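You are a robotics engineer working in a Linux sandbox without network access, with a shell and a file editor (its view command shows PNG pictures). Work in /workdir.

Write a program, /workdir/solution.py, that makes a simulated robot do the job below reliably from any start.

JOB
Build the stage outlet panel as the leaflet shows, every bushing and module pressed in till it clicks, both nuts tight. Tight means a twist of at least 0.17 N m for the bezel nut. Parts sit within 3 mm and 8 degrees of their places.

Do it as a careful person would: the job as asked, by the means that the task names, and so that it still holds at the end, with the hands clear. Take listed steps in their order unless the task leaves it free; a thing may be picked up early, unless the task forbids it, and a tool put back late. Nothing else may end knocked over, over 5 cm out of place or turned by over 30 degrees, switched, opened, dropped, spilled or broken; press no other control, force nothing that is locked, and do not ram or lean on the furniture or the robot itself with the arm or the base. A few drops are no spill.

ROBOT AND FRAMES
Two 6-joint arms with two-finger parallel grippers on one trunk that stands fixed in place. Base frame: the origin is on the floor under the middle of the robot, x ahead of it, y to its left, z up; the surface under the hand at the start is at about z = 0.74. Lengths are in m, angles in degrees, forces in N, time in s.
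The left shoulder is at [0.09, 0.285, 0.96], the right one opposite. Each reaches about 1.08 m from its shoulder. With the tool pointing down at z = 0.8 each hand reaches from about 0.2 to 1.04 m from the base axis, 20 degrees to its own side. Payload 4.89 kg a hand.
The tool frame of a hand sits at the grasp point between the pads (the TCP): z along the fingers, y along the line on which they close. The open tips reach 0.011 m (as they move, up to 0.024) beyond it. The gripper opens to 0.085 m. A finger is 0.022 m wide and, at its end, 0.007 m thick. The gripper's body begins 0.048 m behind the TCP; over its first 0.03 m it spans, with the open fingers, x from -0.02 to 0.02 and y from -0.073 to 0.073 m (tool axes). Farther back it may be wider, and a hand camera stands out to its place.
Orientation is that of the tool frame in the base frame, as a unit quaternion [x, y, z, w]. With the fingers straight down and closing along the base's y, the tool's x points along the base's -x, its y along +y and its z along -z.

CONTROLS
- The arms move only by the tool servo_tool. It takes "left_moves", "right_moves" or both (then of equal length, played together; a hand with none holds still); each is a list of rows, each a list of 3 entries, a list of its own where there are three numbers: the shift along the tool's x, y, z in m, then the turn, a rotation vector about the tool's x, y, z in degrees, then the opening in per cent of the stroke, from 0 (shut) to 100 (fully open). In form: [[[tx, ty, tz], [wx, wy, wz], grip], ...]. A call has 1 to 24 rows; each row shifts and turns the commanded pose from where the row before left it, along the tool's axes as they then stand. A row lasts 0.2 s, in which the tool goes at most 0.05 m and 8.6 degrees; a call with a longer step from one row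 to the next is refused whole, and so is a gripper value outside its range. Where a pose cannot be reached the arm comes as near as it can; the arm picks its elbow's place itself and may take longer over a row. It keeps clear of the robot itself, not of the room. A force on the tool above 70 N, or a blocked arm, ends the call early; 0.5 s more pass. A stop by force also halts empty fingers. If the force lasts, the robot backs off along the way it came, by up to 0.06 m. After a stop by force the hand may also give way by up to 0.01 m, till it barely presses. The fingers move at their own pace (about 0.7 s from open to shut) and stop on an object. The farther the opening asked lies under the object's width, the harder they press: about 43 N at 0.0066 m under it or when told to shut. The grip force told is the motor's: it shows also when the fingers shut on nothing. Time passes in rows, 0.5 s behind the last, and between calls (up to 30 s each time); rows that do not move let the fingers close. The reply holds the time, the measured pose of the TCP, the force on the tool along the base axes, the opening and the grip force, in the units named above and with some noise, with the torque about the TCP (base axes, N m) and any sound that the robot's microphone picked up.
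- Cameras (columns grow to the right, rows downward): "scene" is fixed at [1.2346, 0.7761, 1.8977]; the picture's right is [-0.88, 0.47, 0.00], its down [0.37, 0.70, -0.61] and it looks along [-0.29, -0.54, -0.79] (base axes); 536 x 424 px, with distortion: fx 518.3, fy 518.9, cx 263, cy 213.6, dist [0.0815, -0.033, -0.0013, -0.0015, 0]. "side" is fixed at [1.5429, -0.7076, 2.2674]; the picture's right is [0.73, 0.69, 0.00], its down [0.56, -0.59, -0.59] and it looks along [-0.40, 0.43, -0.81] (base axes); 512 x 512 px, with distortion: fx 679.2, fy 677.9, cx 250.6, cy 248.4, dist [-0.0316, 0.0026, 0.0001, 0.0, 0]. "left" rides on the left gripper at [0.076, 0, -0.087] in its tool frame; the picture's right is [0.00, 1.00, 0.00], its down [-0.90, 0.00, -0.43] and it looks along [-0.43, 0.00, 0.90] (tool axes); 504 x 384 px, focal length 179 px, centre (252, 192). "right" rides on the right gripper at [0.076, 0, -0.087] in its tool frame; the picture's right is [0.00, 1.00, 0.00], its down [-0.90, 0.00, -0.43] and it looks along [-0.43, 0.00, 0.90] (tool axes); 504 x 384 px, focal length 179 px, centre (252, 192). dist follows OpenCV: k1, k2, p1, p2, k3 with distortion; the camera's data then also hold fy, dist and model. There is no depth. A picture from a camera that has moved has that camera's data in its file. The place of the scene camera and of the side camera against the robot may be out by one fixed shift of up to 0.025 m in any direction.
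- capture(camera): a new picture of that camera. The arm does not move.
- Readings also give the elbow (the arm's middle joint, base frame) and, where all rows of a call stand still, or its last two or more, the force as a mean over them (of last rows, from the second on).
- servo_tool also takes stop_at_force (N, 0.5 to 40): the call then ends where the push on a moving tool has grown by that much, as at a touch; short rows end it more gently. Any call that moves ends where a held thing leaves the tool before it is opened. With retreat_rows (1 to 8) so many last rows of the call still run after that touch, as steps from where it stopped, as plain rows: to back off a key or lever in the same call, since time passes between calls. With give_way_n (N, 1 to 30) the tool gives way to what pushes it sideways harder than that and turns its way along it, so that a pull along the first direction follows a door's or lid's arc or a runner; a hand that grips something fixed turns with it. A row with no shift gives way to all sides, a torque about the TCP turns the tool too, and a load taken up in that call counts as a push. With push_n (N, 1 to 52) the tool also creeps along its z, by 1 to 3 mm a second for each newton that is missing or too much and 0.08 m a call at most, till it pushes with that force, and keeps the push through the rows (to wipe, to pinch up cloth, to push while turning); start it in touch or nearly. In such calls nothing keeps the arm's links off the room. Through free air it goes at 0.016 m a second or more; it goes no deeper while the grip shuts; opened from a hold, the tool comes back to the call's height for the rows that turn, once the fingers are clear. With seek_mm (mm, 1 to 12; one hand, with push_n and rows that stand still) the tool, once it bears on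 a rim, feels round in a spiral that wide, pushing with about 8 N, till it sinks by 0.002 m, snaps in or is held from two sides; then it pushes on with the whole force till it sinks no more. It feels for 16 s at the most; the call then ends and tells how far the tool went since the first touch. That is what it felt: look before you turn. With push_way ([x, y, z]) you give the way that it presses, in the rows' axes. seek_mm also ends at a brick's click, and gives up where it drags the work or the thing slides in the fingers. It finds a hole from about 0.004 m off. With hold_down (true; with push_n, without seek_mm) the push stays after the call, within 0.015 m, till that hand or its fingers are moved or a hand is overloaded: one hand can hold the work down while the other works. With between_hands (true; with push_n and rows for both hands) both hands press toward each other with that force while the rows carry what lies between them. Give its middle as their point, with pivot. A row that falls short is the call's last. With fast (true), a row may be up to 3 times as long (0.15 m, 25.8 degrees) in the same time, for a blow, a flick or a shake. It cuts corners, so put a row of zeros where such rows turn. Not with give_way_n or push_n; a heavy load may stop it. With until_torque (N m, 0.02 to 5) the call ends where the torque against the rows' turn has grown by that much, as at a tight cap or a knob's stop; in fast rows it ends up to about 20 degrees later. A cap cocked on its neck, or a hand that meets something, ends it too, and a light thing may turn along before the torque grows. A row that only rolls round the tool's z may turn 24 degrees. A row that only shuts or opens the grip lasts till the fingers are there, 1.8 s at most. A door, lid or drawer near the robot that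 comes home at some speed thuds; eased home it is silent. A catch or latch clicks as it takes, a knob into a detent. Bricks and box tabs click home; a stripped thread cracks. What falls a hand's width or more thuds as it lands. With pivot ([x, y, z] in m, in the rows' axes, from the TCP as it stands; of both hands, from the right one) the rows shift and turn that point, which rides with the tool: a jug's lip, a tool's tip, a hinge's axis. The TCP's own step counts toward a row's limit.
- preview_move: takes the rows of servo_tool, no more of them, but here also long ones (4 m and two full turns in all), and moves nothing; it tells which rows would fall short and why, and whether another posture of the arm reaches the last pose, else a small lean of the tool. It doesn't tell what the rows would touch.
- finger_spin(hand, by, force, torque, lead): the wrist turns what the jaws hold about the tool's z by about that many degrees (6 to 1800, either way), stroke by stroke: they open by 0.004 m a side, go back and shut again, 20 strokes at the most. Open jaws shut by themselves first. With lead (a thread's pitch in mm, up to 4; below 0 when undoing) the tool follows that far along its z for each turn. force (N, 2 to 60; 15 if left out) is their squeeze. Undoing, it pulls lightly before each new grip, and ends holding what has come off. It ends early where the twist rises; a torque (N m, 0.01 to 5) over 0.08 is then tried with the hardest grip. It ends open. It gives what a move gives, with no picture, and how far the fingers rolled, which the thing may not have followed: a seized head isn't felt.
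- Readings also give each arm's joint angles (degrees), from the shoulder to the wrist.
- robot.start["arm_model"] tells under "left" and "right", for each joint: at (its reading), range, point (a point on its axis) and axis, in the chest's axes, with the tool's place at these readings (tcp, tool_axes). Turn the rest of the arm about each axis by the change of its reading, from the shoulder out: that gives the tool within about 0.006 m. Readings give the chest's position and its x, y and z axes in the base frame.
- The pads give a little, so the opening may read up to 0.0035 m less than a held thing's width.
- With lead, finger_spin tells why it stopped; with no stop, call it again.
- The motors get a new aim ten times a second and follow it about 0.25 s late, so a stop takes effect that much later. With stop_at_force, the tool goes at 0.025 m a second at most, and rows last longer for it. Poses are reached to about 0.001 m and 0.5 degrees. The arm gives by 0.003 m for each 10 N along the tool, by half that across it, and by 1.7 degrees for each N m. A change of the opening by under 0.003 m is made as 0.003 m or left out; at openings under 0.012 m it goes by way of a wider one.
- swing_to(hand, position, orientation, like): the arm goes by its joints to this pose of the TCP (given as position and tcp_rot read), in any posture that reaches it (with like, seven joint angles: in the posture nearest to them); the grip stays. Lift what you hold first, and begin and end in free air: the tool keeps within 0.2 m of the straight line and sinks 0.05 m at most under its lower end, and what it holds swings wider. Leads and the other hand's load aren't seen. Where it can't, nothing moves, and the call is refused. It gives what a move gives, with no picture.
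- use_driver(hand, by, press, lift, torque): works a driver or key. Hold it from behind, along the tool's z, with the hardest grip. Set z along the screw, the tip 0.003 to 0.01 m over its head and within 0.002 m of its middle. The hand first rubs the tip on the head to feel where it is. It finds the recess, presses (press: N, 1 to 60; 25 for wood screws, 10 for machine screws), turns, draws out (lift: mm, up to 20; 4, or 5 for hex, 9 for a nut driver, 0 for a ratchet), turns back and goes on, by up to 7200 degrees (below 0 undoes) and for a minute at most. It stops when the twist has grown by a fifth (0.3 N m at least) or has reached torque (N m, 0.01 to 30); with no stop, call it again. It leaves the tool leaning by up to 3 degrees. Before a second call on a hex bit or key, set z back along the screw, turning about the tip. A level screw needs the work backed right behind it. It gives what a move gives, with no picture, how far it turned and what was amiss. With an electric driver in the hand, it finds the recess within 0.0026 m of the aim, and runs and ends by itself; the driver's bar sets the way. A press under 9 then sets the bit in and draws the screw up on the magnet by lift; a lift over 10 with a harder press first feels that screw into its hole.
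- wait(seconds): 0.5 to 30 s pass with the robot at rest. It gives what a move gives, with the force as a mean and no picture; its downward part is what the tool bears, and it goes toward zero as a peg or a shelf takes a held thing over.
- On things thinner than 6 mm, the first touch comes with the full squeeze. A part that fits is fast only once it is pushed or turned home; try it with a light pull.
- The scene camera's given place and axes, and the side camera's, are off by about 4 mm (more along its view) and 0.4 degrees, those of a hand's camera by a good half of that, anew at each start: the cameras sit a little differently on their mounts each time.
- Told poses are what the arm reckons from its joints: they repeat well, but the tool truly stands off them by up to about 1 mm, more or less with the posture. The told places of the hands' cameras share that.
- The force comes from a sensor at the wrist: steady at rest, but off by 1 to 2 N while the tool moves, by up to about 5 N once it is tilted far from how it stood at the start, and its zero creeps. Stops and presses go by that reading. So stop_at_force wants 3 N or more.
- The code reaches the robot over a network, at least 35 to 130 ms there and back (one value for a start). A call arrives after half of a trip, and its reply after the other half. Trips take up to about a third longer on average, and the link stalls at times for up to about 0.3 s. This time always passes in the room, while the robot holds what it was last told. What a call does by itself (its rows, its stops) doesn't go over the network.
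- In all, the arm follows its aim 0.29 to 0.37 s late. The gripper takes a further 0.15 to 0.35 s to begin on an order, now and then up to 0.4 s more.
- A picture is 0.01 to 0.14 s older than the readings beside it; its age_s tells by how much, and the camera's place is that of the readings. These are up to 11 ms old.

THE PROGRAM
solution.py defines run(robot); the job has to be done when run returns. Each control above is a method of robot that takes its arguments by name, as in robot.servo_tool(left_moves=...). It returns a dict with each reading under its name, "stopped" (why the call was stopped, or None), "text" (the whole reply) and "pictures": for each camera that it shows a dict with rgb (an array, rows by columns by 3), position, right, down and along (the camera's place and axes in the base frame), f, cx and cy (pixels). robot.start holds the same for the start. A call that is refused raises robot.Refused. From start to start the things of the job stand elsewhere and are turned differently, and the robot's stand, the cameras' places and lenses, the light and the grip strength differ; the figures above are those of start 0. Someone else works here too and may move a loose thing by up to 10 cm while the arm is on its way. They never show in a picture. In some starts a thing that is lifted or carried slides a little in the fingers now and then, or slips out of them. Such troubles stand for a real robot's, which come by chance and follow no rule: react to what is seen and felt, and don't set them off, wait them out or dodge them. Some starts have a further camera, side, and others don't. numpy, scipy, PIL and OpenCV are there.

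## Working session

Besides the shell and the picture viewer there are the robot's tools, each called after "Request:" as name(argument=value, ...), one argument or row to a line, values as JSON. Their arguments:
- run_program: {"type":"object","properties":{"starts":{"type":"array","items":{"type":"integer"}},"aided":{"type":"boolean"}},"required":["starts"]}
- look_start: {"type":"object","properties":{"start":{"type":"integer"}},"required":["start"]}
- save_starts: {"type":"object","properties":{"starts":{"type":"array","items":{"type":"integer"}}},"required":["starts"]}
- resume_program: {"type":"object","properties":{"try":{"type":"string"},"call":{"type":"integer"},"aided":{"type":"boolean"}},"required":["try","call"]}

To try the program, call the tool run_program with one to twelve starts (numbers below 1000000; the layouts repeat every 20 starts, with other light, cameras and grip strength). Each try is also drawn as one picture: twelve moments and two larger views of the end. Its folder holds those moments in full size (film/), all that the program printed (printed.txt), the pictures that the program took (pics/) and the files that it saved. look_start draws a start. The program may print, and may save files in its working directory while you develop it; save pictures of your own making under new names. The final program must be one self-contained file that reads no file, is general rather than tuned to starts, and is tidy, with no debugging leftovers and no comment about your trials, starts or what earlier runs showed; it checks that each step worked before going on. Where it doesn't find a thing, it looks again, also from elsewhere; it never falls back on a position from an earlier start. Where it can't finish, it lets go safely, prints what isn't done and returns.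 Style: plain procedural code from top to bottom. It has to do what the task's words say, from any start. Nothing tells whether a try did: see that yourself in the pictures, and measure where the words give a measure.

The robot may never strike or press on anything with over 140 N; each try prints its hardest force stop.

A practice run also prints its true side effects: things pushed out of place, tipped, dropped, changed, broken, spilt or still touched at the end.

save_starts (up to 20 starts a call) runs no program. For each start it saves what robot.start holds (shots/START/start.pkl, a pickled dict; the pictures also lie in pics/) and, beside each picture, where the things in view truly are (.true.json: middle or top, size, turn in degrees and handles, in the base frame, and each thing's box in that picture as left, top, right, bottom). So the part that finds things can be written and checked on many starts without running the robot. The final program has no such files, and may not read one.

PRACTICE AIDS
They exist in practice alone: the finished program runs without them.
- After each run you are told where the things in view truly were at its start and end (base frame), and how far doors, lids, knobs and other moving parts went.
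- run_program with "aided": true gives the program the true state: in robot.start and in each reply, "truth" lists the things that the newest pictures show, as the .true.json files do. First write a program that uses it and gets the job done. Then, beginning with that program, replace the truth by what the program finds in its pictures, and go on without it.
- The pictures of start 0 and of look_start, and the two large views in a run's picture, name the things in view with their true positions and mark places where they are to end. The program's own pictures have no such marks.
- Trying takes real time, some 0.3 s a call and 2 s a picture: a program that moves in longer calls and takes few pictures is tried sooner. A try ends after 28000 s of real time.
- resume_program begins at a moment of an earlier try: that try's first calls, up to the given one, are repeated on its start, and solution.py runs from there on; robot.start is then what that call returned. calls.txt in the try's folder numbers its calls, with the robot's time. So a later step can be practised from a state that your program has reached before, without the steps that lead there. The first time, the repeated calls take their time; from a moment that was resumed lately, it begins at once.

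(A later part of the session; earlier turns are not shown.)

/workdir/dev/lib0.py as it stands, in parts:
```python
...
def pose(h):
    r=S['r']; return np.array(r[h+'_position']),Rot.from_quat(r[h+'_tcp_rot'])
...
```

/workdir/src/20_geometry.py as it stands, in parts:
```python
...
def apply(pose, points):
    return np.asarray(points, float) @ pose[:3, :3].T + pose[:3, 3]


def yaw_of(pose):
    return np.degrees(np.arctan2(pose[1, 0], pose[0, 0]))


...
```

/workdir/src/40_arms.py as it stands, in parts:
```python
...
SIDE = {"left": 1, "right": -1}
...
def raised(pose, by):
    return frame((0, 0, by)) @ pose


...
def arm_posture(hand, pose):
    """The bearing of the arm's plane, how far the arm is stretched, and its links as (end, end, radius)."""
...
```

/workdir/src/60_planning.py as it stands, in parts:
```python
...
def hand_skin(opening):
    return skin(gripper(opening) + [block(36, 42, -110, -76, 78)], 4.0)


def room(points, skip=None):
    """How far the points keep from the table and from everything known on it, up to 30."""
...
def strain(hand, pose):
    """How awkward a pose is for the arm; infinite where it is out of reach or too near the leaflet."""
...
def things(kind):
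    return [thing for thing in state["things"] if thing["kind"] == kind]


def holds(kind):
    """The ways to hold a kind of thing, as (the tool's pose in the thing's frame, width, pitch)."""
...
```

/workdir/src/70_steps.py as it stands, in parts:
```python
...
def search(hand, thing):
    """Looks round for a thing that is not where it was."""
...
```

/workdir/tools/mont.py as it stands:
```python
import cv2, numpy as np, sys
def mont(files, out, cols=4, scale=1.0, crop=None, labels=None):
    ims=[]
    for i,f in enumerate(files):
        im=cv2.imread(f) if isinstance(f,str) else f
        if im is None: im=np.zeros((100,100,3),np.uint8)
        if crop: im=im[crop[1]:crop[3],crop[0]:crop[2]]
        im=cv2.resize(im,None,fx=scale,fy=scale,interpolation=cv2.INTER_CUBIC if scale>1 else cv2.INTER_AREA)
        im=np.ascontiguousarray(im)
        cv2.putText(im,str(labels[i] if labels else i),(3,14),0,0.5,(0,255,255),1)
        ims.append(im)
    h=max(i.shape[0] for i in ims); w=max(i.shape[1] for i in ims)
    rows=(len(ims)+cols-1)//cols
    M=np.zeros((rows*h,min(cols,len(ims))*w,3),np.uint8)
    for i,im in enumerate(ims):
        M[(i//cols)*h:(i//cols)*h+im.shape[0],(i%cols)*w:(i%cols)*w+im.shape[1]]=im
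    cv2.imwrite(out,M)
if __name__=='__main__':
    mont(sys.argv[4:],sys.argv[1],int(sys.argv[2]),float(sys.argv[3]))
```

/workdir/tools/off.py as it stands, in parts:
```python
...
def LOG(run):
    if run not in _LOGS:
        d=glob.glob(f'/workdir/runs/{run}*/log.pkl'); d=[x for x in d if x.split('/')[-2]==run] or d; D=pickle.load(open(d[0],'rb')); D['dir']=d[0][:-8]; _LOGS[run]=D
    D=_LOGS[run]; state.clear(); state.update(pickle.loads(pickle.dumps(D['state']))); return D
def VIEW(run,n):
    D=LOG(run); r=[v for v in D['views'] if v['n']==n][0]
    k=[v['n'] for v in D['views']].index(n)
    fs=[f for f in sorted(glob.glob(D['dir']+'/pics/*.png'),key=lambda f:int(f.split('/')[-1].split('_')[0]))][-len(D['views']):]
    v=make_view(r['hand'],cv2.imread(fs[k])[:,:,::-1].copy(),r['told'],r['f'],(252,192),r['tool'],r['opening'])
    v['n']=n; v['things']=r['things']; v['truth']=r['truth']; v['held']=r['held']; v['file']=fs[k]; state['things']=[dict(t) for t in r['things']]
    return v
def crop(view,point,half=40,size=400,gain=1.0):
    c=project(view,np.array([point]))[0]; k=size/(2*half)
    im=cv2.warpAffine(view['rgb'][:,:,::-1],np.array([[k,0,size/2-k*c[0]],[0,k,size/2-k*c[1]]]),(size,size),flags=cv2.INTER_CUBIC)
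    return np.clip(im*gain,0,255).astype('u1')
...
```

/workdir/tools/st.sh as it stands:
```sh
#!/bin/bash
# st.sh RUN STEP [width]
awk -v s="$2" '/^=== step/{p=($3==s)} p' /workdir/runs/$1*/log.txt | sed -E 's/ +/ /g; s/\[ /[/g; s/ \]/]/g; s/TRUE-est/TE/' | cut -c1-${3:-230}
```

View /workdir/v/a.png

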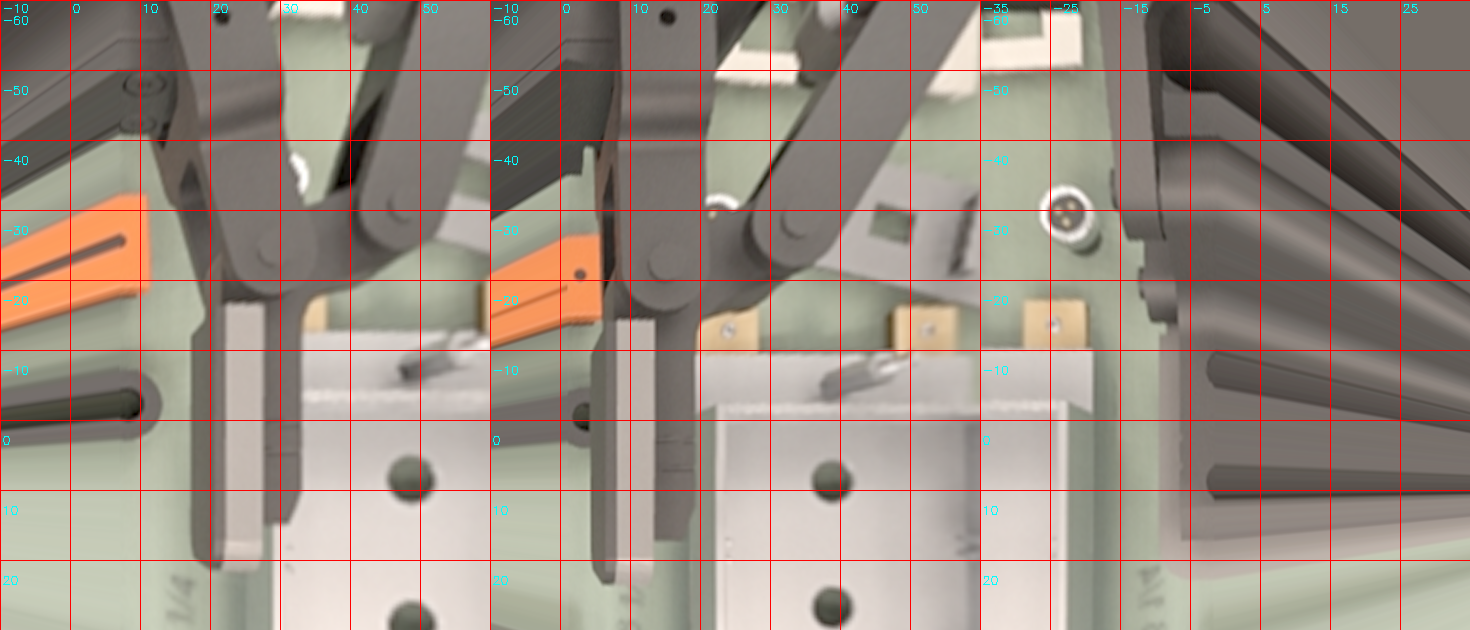

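```bash
cd /workdir && cat > /tmp/a.py <<'E'
exec(open('/workdir/tools/off.py').read())
for s in (7,8,10):
    D=LOG(f'012_start{s}'); t=things('data plate')[0]; print(s,t['pose'][:3,3],yaw_of(t['pose']),things('leaflet')[0]['pose'][:3,3])
    for g,w,p in holds('data plate'):
        at=t['pose']@g
        if at[0,2]>0.3 and p>0:
            for h in SIDE:
                up=raised(at,93)
                print(h,w,p,'stretch %.0f %.0f strain %.1f %.1f room %.1f'%(arm_posture(h,at)[1],arm_posture(h,up)[1],strain(h,at),strain(h,up),room(apply(raised(at,3),hand_skin(w+8)),t)),end=' | ')
            print()
E
python3 /tmp/a.py; tools/st.sh 012_start1 19 170 | sed -E 's/ e\[.*//' | grep -v "travel"
```

```text
7 [1013.19  134.74  739.96] -14.435534750753078 [630.  -2. 745.]
left 40 22 stretch 798 804 strain inf inf room 15.6 | right 40 22 stretch 933 939 strain inf inf room 15.6 | 
left 40 30 stretch 770 773 strain inf 1.8 room 15.5 | right 40 30 stretch 915 918 strain inf inf room 15.5 | 
left 40 38 stretch 748 747 strain inf 0.1 room 14.6 | right 40 38 stretch 901 901 strain inf inf room 14.6 | 
left 40 46 stretch 733 727 strain inf 0.0 room 2.0 | right 40 46 stretch 892 889 strain inf inf room 2.0 | 
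8 [1005.32  109.4   740.05] 34.915757638990634 [630.   0. 745.]
left 40 22 stretch 835 842 strain inf inf room 15.6 | right 40 22 stretch 887 893 strain inf inf room 15.6 | 
left 40 30 stretch 820 824 strain inf inf room 2.0 | right 40 30 stretch 860 862 strain inf inf room 2.0 | 
left 40 38 stretch 809 810 strain inf inf room -1.4 | right 40 38 stretch 837 837 strain inf inf room -1.4 | 
left 40 46 stretch 803 800 strain inf inf room -0.8 | right 40 46 stretch 821 817 strain inf inf room -0.8 | 
left 7.5 38 stretch 773 774 strain inf 2.0 room 14.5 | right 7.5 38 stretch 971 976 strain inf inf room 14.5 | 
left 7.5 46 stretch 759 757 strain inf 0.8 room 14.5 | right 7.5 46 stretch 973 976 strain inf inf room 14.5 | 
10 [1010.31  117.28  739.71] 35.953118180986415 [630.  -2. 745.]
left 40 22 stretch 838 845 strain inf inf room 15.6 | right 40 22 stretch 896 901 strain inf inf room 15.6 | 
left 40 30 stretch 823 828 strain inf inf room 2.7 | right 40 30 stretch 868 871 strain inf inf room 2.7 | 
left 40 38 stretch 812 814 strain inf inf room -0.7 | right 40 38 stretch 846 845 strain inf inf room -0.7 | 
left 40 46 stretch 806 804 strain inf inf room -1.3 | right 40 46 stretch 830 825 strain inf inf room -1.3 | 
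left 7.5 38 stretch 774 775 strain inf 2.1 room 14.5 | right 7.5 38 stretch 977 982 strain inf inf room 14.5 | 
left 7.5 46 stretch 761 758 strain inf 0.9 room 14.5 | right 7.5 46 stretch 979 981 strain inf inf room 14.5 | 
=== step 19 nut at call 458 real 816s
PLAN nut at [1076.7 -351.9 739.6] y0.0 t0.0 cost 6.2 right last False (7.5s) w22 pitch 30 [1069.1 -353.9 770.6 15. 29. 7.8] [717. 32.2 770.6 104.4 -7.5 29.1]
 fit/locate nut [460] [1077.4 -351.9 739.7] y15.0 t0.0 d[0.7 -0.2 0. 0. 0. 0.] q0.98
 fit/locate nut [462] [1076.8 -352.5 739.7] y15.0 t0.0 d[-0.7 -0.4 0. 0. 0. 0.] q0.88
 fit/locate nut [460, 462] [1077.4 -352.1 739.5] y15.0 t0.0 d[0.7 0.2 -0.1 0. 0. 0.] q0.95
 #463 t866.1 pick r [1069.5 -354.4 770.6 14.9 28.8 7.7]
 #464 t868.2 pick r [1069.4 -354.4 770.7 14.9 28.8 7.7]
 #465 t869.7 pick r [1069.3 -354.4 790.1 14.9 28.8 7.7]
 fit/check_hold nut [466] [1077.3 -352.1 758.9] y15.0 t0.1 d[0.1 0.1 0. -0. 0.1 0.] q0.86
PLAN nut at [1015.8 -286.9 739.6] y29.3 t0.0 cost 4.1 right last False (8.3s) w22 pitch 22 [1011.5 -288. 770.7 14.3 21.3 5.4] [716.2 -4.5 770.7 104.4 -5.5 21.3]
 fit/locate nut [470] [1015.9 -287.1 739.6] y14.3 t0.0 d[0.1 -0.2 0. 0. 0. -0.] q0.05
 fit/search nut [472] [1035. -321.9 739.6] y0.0 t0.0 d[-0.8 -1. 0. 0. 0. 0.] q0.78
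PLAN nut at [1035. -321.9 739.6] y0.0 t0.0 cost 4.5 right last False (6.6s) w22 pitch 30 [1027.5 -323.9 770.6 15. 29. 7.8] [717. 32.2 770.6 104.4 -7.5 29.1]
 fit/locate nut [474] [1034. -321.8 739.6] y15.0 t0.0 d[-1. 0.3 0. 0. 0. -0.] q0.60
 fit/locate nut [476] [1034.3 -322.2 739.7] y15.0 t0.0 d[0.2 -0.4 0. 0. 0. -0.] q0.51
 fit/locate nut [474, 476] [1033.9 -322.1 739.7] y15.0 t0.0 d[-0.4 0.2 0. 0. 0. -0.] q0.52
 #477 t901.1 pick r [1027.1 -324.4 770.5 14.9 29. 7.6]
 #478 t903.2 pick r [1027. -324.4 770.7 15.4 29. 7.9]
 #479 t904.7 pick r [1025.8 -324.2 790.8 15.4 28.9 7.9]
 fit/check_hold nut [480] [1032.6 -322.3 759.8] y15.0 t0.0 d[-0.1 0. -0. -0. -0.1 0.] q0.38
 fit/check_hold nut [483] [715.2 40.1 755.] y104.5 t0.3 d[0. 0.1 0. -0. -0.1 -0.] q0.38
 #484 t914.1 carry_to r [717.3 33.2 770.9 104.8 -7.4 28.8]
 #485 t915.6 release r [717.3 33.1 769.8 104.8 -7.4 28.8]
 #486 t917.2 release r [716.8 32.8 795. 104.8 -7.4 28.8]
PLAN nut at [715.1 39.8 739.6] y104.4 t0.0 cost 0.9 left last True (0.1s) w22 pitch 0 [715.1 39.8 768.4 -75.6 0. 0.] [866.1 109.8 838.9 -0.6 0. 0.]
 fit/locate nut [489] [716.7 40.1 739.6] y-75.6 t0.0 d[0.1 1.7 0. 0. 0. -0.] q0.49
 fit/search nut [491] [716.4 47.2 739.6] y-0.0 t0.0 d[-0.6 3.4 0. 0. 0. -0.] q0.62
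PLAN nut at [716.4 47.2 739.6] y-0.0 t0.0 cost 0.9 left last True (0.0s) w22 pitch 0 [716.4 47.2 768.4 -0. 0. 0.] [866.1 109.8 838.9 -0.6 0. 0.]
 fit/locate nut [493] [716.9 47.6 739.6] y-0.0 t0.0 d[0.5 0.4 0. 0. 0. 0.] q0.52
 fit/locate nut [495] [717.3 46.4 739.6] y-0.0 t0.0 d[0.4 -1.2 0. 0. 0. 0.] q0.45
 fit/search nut [497] [717.2 39.5 739.6] y-0.0 t0.0 d[0.3 -2.1 0. 0. 0. -0.] q0.65
PLAN nut at [717.2 39.5 739.6] y-0.0 t0.0 cost 0.9 left last True (0.0s) w22 pitch 0 [717.2 39.5 768.4 -0. 0. 0.] [866.1 109.8 838.9 -0.6 0. 0.]
 fit/locate nut [499] [718.1 39.7 739.6] y-0.0 t0.0 d[0.8 0.2 0. 0. 0. 0.] q0.60
 fit/locate nut [501] [718.1 40.1 739.6] y-0.0 t0.0 d[0. 0.4 -0. 0. 0. 0.] q0.54
 fit/locate nut [499, 501] [718.1 39.8 739.6] y-0.0 t0.0 d[0. -0.3 0. 0. 0. 0.] q0.57
 #502 t945.9 pick l [717.9 40.1 768.4 0.2 -0.1 -0.]
 #503 t947.4 pick l [718. 40.1 768.5 0.2 0. 0.]
 #504 t948.9 pick l [718. 40. 768.5 0.2 0. 0.]
 #505 t949.8 pick l [717.7 40. 788.8 0.2 0. 0.]
PLAN nut at [718.1 39.8 739.6] y-0.0 t0.0 cost 0.9 left last True (0.0s) w22 pitch 0 [718.1 39.8 768.4 -0. 0. 0.] [866.1 109.8 838.9 -0.6 0. 0.]
 fit/locate nut [507] [717.2 37.5 739.6] y-0.0 t0.0 d[-0.8 -2.3 -0. 0. 0. 0.] q0.54
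 fit/locate nut [509] [717.5 36.5 739.6] y-0.0 t0.0 d[0.2 -0.9 -0. 0. 0. 0.] q0.57
 fit/locate nut [507, 509] [717.4 36.5 739.6] y-0.0 t0.0 d[-0. -0. -0. 0. 0. 0.] q0.56
 #510 t955.8 pick l [717.5 36.3 768.5 -0.3 -0.1 0.]
 #511 t957.3 pick l [717.5 36.2 768.6 -0.3 -0.1 0.]
 #512 t958.8 pick l [717.5 36.2 768.6 -0.3 -0.1 0.]
 #513 t959.7 pick l [717.5 36.1 789.5 -0.3 0. 0.]
Traceback (most recent call last):
 File "solution.py", line 1103, in run
 else: _run(robot)
 ~~~~^^^^^^^
 File "solution.py", line 1015, in run
 build()
 ~~~~~^^
 File "solution.py", line 1035, in build
 nuts.append(mount("nut", box, frame((0, y, RIM + 14))))
 ~~~~~^^^^^^^^^^^^^^^^^^^^^^^^^^^^^^^^^^^^^
 File "solution.py", line 1094, in mount
 return _mount(kind,*a,**k)
 File "solution.py", line 969, in mount
 return mount1(kind, base, place)
 File "solution.py", line 963, in mount1
 raise Trouble("the %s is not in" % kind)
<run_path>.Trouble: the nut is not in

END real 909s
 #1 t2.6 survey l [740.1 329.7 1099.9 -0. 0. 0.]
 #3 t5.4 survey r [739.9 -330.2 1099.5 0. 0. 0.]
 fit/survey bezel [19, 21, 23, 10] [744.7 -309.6 739.7] y-7.7 t0.0 d[0.6 0.5 0. 0. 0. 0.3] q0.98 TE [-0.7 0.6 0.3] yaw -8.0 tilt 0
 fit/survey strip [19, 21, 10, 8] [895.3 -275.1 745.2] y-90.0 t0.0 d[-0.9 -0.7 0. 0. 0. -0.] q0.94 TE [-0.3 0.1 0.] yaw 90.0 tilt 0
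 fit/survey strip [19, 21, 10, 8] [935.5 -275.3 745.2] y-90.0 t0.0 d[-0.7 -0.5 0. 0. 0. -0.] q0.71 TE [-0.5 0.3 0.] yaw 90.0 tilt 0
 fit/survey power plate [41, 43, 30, 32] [992.1 270.8 739.7] y-25.1 t0.0 d[0.6 -1. 0. 0. 0. 0.9] q0.80 TE [-1.1 0.2 -0.2] yaw -25.0 tilt 0
 fit/survey audio plate [41, 43, 45, 32] [887. 417.6 739.7] y14.7 t0.0 d[-1. -0.1 0. 0. 0. 0.7] q0.80 TE [-1. -0.6 -0.2] yaw 15.0 tilt 0
 fit/survey data plate [30, 8, 32, 41] [1010.3 117.3 739.7] y36.0 t0.0 d[-0.1 -0.8 0. 0. 0. 2.] q0.77 TE [-0.3 -0.3 -0.2] yaw 36.0 tilt 0
 fit/survey power module [32, 41, 30, 8] [840.1 203.1 739.7] y10.7 t0.0 d[0.3 1. 0. 0. 0. 1.7] q0.79 TE [-0.1 -1.1 0.] yaw 11.0 tilt 0
 fit/survey power module [32, 47, 10, 30] [691. 157.3 739.7] y-38.4 t0.0 d[-0.3 -1.2 0. 0. 0. 0.6] q0.92 TE [-0. -0.3 0.] yaw -39.0 tilt 0
 fit/survey data module [41, 43, 45, 47] [772.5 376.1 739.7] y-16.5 t0.0 d[0.4 0.3 0. 0. 0. 3.5] q0.83 TE [-0.5 -1.1 0.] yaw -16.0 tilt 0
 fit/survey data module [41, 43, 32, 45] [801.8 283.8 739.7] y-21.7 t0.0 d[-0.1 -0.3 0. 0. 0. -1.7] q0.84 TE [-29.8 91.2 0.] yaw -16.0 tilt 0
 fit/survey nut [19, 8, 21, 10] [1063.1 -280.1 739.7] y-0.0 t0.0 d[-0.9 -0.1 0. 0. 0. -0.] q0.96
 fit/survey nut [19, 21, 10, 8] [976.8 -336.9 739.7] y0.0 t0.0 d[-1.2 1.1 0. 0. 0. 0.] q0.92
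 fit/survey bushing [32, 30, 10, 8] [764.6 123.8 739.7] y0.0 t0.0 d[0.6 -0.2 0. 0. 0. 0.] q0.94 TE [-0.6 -0.8 0.3] yaw -14.0 tilt 0
 fit/survey bushing [10, 32, 8, 30] [729.1 -65.5 739.7] y0.0 t0.0 d[-0.9 -1.5 0. 0. 0. 0.] q0.93 TE [-0.1 -0.5 0.3] yaw 5.0 tilt 0
 fit/survey bushing [10, 32, 30, 8] [744.5 -13.4 739.7] y0.0 t0.0 d[0.5 0.6 0. 0. 0. 0.] q0.94 TE [-0.5 -0.6 0.3] yaw -10.0 tilt 0
 fit/survey audio module [41, 43, 45, 32] [749.8 287.5 739.7] y0.0 t0.0 d[-0.2 -0.5 0. 0. 0. 0.] q0.86 TE [0.2 -0.5 -0.2] yaw -14.0 tilt 0
 fit/survey audio module [45, 43, 32, 47] [680.2 241.8 739.7] y0.0 t0.0 d[0.2 -0.2 0. 0. 0. 0.] q0.86 TE [-0.2 0.2 -0.2] yaw -10.0 tilt 0
 fit/survey audio module [32, 30, 41, 47] [771.3 176.6 739.7] y0.0 t0.0 d[-0.7 -1.4 0. 0. 0. 0.] q0.84 TE [-0.3 -0.6 -0.2] yaw 7.0 tilt 0
 fit/survey audio module [32, 41, 43, 47] [752.8 235. 739.7] y0.0 t0.0 d[-1.2 -1. 0. 0. 0. 0.] q0.78 TE [0.2 -1. -0.2] yaw 19.0 tilt 0
```

```bash
cd /workdir && cat > tools/st.sh <<'E'
#!/bin/bash
# st.sh RUN STEP [width]
d=/workdir/runs/$1; [ -d $d ] || d=$(ls -d /workdir/runs/$1* | head -1)
awk -v s="$2" '/^=== step/{p=($3==s)} /^Traceback/{p=0} p' $d/log.txt | sed -E 's/ +/ /g; s/\[ /[/g; s/ \]/]/g; s/TRUE-est/TE/; s/; the commanded pose[a-z ,'"'"']*//' | cut -c1-${3:-230}
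E
cat > /tmp/a.py <<'E'
exec(open('/workdir/tools/off.py').read())
ims=[]
for n,p in ((462,(1077,-352,748)),(474,(1034,-322,748)),(476,(1034,-322,748)),(489,(716,40,748)),(495,(716,42,748)),(509,(716,38,748))):
    v=VIEW('012_start1',n); ims.append(crop(v,p,35,230))
cv2.imwrite('/workdir/v/a.png',np.hstack(ims))
E
python3 /tmp/a.py
```

```text
(no output)
```

View /workdir/v/a.png

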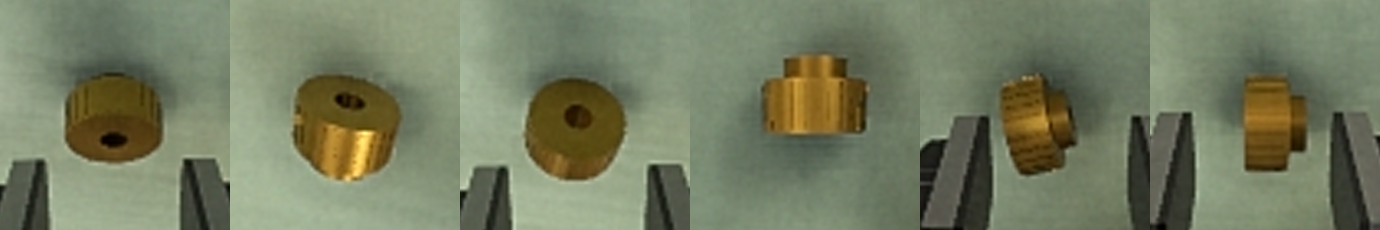

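```bash
cd /workdir && cat > tools/stats.py <<'E'
exec(open('/workdir/tools/off.py').read())
import collections,re
S=collections.defaultdict(list); F=collections.defaultdict(list)
for d in sorted(sum([glob.glob(f'/workdir/runs/{r}_*') for r in sys.argv[1:]],[])):
    D=LOG(d.split('/')[-1])
    for who,kind,ns,p,T,q in D.get('fits',[]):
        e=inv(p)@T; placed=who=='locate' and abs(T[0,3]-865)<70 and abs(T[1,3])<112
        S[(who+('*' if placed else '')+(str(len(ns)) if who=='insert' else ''),kind)].append((q,norm(e[:2,3])))
    kind=None
    for l in D['lines']:
        if l.startswith('==='): kind=l.split(' at ')[0].split(' ',3)[3]
        if 'snap' in l: F[kind].append(int(float(re.search(r'F\[([^]]*)',l).group(1).split()[2])))
for k in sorted(S):
    if k[0] in('survey','search'): continue
    a=np.array(S[k]); print(k,len(a),'q',np.percentile(a[:,0],[0,10,50]),'d',np.percentile(a[:,1],[50,90,100]))
for k in F: print(k,sorted(F[k]))
E
python3 tools/stats.py 009 012
```

```text
('check_hold', 'audio module') 72 q [0.61 0.74 0.84] d [0.33 0.73 1.44]
('check_hold', 'audio plate') 18 q [0.79 0.82 0.89] d [0.33 0.57 0.91]
('check_hold', 'bezel') 15 q [0.74 0.75 0.79] d [0.29 0.55 0.63]
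('check_hold', 'bushing') 97 q [0.7  0.78 0.9 ] d [0.31 0.52 1.01]
('check_hold', 'data module') 36 q [0.74 0.8  0.86] d [0.27 0.56 0.8 ]
('check_hold', 'data plate') 21 q [0.53 0.81 0.91] d [0.45 0.69 0.83]
('check_hold', 'nut') 39 q [0.38 0.85 0.95] d [0.29 0.59 2.55]
('check_hold', 'power module') 36 q [0.63 0.75 0.87] d [0.47 0.74 1.01]
('check_hold', 'power plate') 18 q [0.45 0.73 0.89] d [0.26 0.53 1.05]
('check_hold', 'strip') 60 q [0.81 0.92 0.94] d [0.22 0.35 0.57]
('insert1', 'audio plate') 24 q [0.65 0.75 0.8 ] d [0.48 1.11 1.26]
('insert1', 'box') 84 q [0.   0.7  0.86] d [0.19 0.48 1.02]
('insert1', 'data plate') 12 q [0.86 0.88 0.96] d [0.26 0.75 0.95]
('insert1', 'power plate') 12 q [0.33 0.81 0.89] d [0.58 1.14 1.17]
('insert2', 'audio plate') 24 q [0.65 0.77 0.85] d [0.15 0.3  0.92]
('insert2', 'box') 84 q [0.   0.46 0.85] d [0.12 0.23 0.55]
('insert2', 'data plate') 12 q [0.79 0.85 0.93] d [0.11 0.25 0.32]
('insert2', 'power plate') 12 q [0.45 0.72 0.86] d [0.13 0.71 0.89]
('locate', 'audio module') 89 q [0.67 0.78 0.89] d [0.41 1.03 2.22]
('locate', 'audio plate') 18 q [0.75 0.81 0.87] d [0.44 0.88 1.32]
('locate', 'bezel') 16 q [0.72 0.8  0.86] d [0.37 0.64 0.66]
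('locate', 'bushing') 104 q [0.1  0.81 0.88] d [0.35 0.76 1.59]
('locate', 'data module') 36 q [0.85 0.87 0.9 ] d [0.54 0.96 1.1 ]
('locate', 'data plate') 21 q [0.86 0.87 0.91] d [0.25 0.75 0.93]
('locate', 'nut') 59 q [0.05 0.54 0.94] d [0.62 1.75 4.21]
('locate', 'power module') 36 q [0.73 0.84 0.91] d [0.54 0.92 1.82]
('locate', 'power plate') 18 q [0.83 0.85 0.9 ] d [0.29 0.52 0.6 ]
('locate', 'strip') 63 q [0.78 0.91 0.97] d [0.3  0.82 1.12]
('locate*', 'audio module') 24 q [0.81 0.89 0.96] d [0.41 0.75 1.64]
('locate*', 'audio plate') 6 q [0.75 0.78 0.83] d [0.52 0.78 0.83]
('locate*', 'bezel') 5 q [0.93 0.94 0.95] d [0.34 0.52 0.63]
('locate*', 'bushing') 32 q [0.85 0.9  0.94] d [0.44 0.74 1.07]
('locate*', 'data module') 12 q [0.93 0.96 0.97] d [0.37 0.9  0.94]
('locate*', 'data plate') 6 q [0.86 0.87 0.91] d [0.45 0.78 1.  ]
('locate*', 'power module') 12 q [0.41 0.55 0.93] d [1.23 1.62 2.  ]
('locate*', 'power plate') 6 q [0.86 0.88 0.93] d [0.55 1.3  1.45]
('locate*', 'strip') 20 q [0.97 0.98 0.99] d [0.44 0.59 0.72]
('spin', 'nut') 23 q [0.88 0.9  0.94] d [0.07 0.17 0.22]
bushing [11, 12, 13, 13, 14, 16, 16, 17, 17, 18, 18, 18, 18, 18, 19, 21, 22, 22, 22, 23, 23, 23, 23, 23, 23, 25, 27, 28, 31, 31]
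audio module [10, 11, 12, 12, 13, 14, 15, 16, 17, 17, 20, 20, 20, 21, 22, 23, 24, 24, 25, 26, 26, 27, 28, 30]
data module [16, 18, 21, 23, 23, 24, 25, 28, 31, 33, 34, 35]
power module [17, 21, 21, 22, 23, 23, 23, 29, 30, 32, 33]
```

```bash
cd /workdir && grep -H "fit/check_hold" runs/012*/log.txt | grep -E "q0\.[0-6]" | grep -v nut | sed -E 's/ +/ /g; s/runs.012_//; s/.log.txt. fit.check_hold//' | cut -c1-190; echo; grep -H -B1 "fit/insert" runs/012_start6/log.txt | grep "power" | sed -E 's/ +/ /g; s/runs.012_//; s/.log.txt. fit.//' | cut -c1-190;  grep -H  "fit/locate power module" runs/012_start[456]/log.txt | grep " 77[0-9]\.[0-9]\]" | sed -E 's/ +/ /g; s/runs.012_//; s/.log.txt. fit.//' | cut -c1-190
```

```text
start3 data plate [163] [863.5 61.7 825.2] y-0.1 t0.5 d[-0.6 -0.6 -0. 0. -0.4 0.1] q0.54 TRUE-est [ 0.6 0.3 -5.7] yaw 0.0 tilt 0
start3 data plate [165] [864.7 62.6 798.2] y0.2 t0.7 d[ 0.5 0.4 -0.1 -0. -0.6 0.3] q0.53 TRUE-est [ 0.5 0.4 -5.7] yaw 0.0 tilt 1
start4 audio module [226] [902. -12.9 829.4] y0.4 t0.3 d[-0.3 0. 0. 0.1 0.2 0. ] q0.69 TRUE-est [-1.1 -0.1 1.1] yaw 0.0 tilt 1
start4 power module [395] [683.4 183. 758.3] y-17.0 t0.2 d[ 0.3 0.1 -0.1 -0. 0. 0.1] q0.69 TRUE-est [-0.5 -0.1 1.4] yaw -17.0 tilt 0
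start4 power module [399] [828.6 -60.6 802. ] y0.3 t0.8 d[-0.7 -0.5 -0.1 0.4 0.7 0.1] q0.63 TRUE-est [ 0.2 -0.2 1.8] yaw 0.0 tilt 0
start5 audio module [218] [779.7 229.8 760.3] y29.0 t0.3 d[ 0.2 -0.5 0. 0.3 -0.2 -0. ] q0.69 TRUE-est [-0.7 0.3 0.2] yaw 29.0 tilt 0
start6 power plate [199] [864.1 -62.3 824.3] y0.5 t1.1 d[-0.9 -0.5 -0. 0.1 -0.8 0.3] q0.45 TRUE-est [ 1.1 0.3 -1.8] yaw 0.0 tilt 0
start6 power plate [201] [864.3 -61.4 797.3] y-0.3 t0.9 d[-0.2 -0.2 -0.2 0.2 -0.5 -0.2] q0.45 TRUE-est [ 1.9 0.5 -1.8] yaw 0.0 tilt 1
start6 audio module [224] [901. -14.3 801.2] y-0.4 t0.3 d[-0.3 0.2 -0. 0.3 0.1 -0. ] q0.65 TRUE-est [ 0. -0.6 1.3] yaw -1.0 tilt 0

start6check_hold power plate [199] [864.1 -62.3 824.3] y0.5 t1.1 d[-0.9 -0.5 -0. 0.1 -0.8 0.3] q0.45 TRUE-est [ 1.1 0.3 -1.8] yaw 0.0 tilt 0
start6check_hold power plate [201] [864.3 -61.4 797.3] y-0.3 t0.9 d[-0.2 -0.2 -0.2 0.2 -0.5 -0.2] q0.45 TRUE-est [ 1.9 0.5 -1.8] yaw 0.0 tilt 1
start6check_hold power module [368] [901.4 -61.5 828. ] y0.4 t0.6 d[-0.1 -0.1 -0.1 0.1 0.7 0.3] q0.96 TRUE-est [-0.5 -0.5 0.7] yaw 0.0 tilt 0
start6insert power plate [368] [865.3 -60.6 788.9] y0.3 t0.0 d[0.1 0.2 0. 0. 0. 0.1] q0.88 TRUE-est [ 0.7 -0.4 0.6] yaw 0.0 tilt 0
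start6check_hold power module [370] [900.6 -60.3 801.7] y-0.1 t0.8 d[-0.5 0.1 -0.1 -0.1 0.6 -0.1] q0.88 TRUE-est [ 0.2 -0.6 1.1] yaw 0.0 tilt 1
start6insert power plate [368, 370] [865.3 -60.5 789.1] y0.4 t0.0 d[0. 0.1 0.1 0. 0. 0.1] q0.84 TRUE-est [ 0.7 -0.5 0.4] yaw 0.0 tilt 0
start6check_hold power module [393] [829.2 -61.3 827.8] y0.3 t0.1 d[ 0.4 0.3 -0. 0. 0.3 -0. ] q0.93 TRUE-est [-0.2 -0.7 1. ] yaw 0.0 tilt 0
start6insert power plate [393] [864.8 -60.7 789.1] y0.4 t0.0 d[-0.5 -0.1 0. 0. 0. 0. ] q0.82 TRUE-est [ 0.2 -0.3 0.4] yaw 0.0 tilt 0
start6check_hold power module [395] [828.7 -61.3 801.8] y0.4 t0.6 d[-0.5 -0.4 -0. 0.1 0.5 0.1] q0.87 TRUE-est [-0.8 -0.7 1. ] yaw 0.0 tilt 0
start6insert power plate [393, 395] [864.7 -60.8 789.1] y0.4 t0.0 d[-0.1 -0.1 0.1 0. 0. 0. ] q0.72 TRUE-est [ 0.3 -0.2 0.4] yaw 0.0 tilt 0
start4locate power module [387] [901.1 -60.5 776.7] y0.3 t0.0 d[-1.6 0.2 -0.2 0. 0. 0.2] q0.93 TRUE-est [-0.1 -0.5 2. ] yaw 0.0 tilt 0
start4locate power module [410] [829.8 -61.1 776.9] y-0.3 t0.0 d[-0.2 0.2 -0.1 0. 0. -0.2] q0.97 TRUE-est [0.2 0.1 1.8] yaw 0.0 tilt 0
start5locate power module [374] [901.5 -61.7 777.9] y0.7 t0.0 d[1.2 0. 0.1 0. 0. 0.1] q0.91 TRUE-est [-0.5 -0.3 0.9] yaw 1.0 tilt 0
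start5locate power module [397] [829.3 -62.5 777.8] y0.5 t0.0 d[-0.4 -0.1 0. 0. 0. 0. ] q1.00 TRUE-est [-0.3 0.5 0.9] yaw 0.0 tilt 0
start6locate power module [406] [829.6 -61.2 777.1] y0.2 t0.0 d[-0.2 0.4 -0. 0. 0. -0.3] q0.92 TRUE-est [-0.6 -0.8 1.6] yaw 0.0 tilt 0
```

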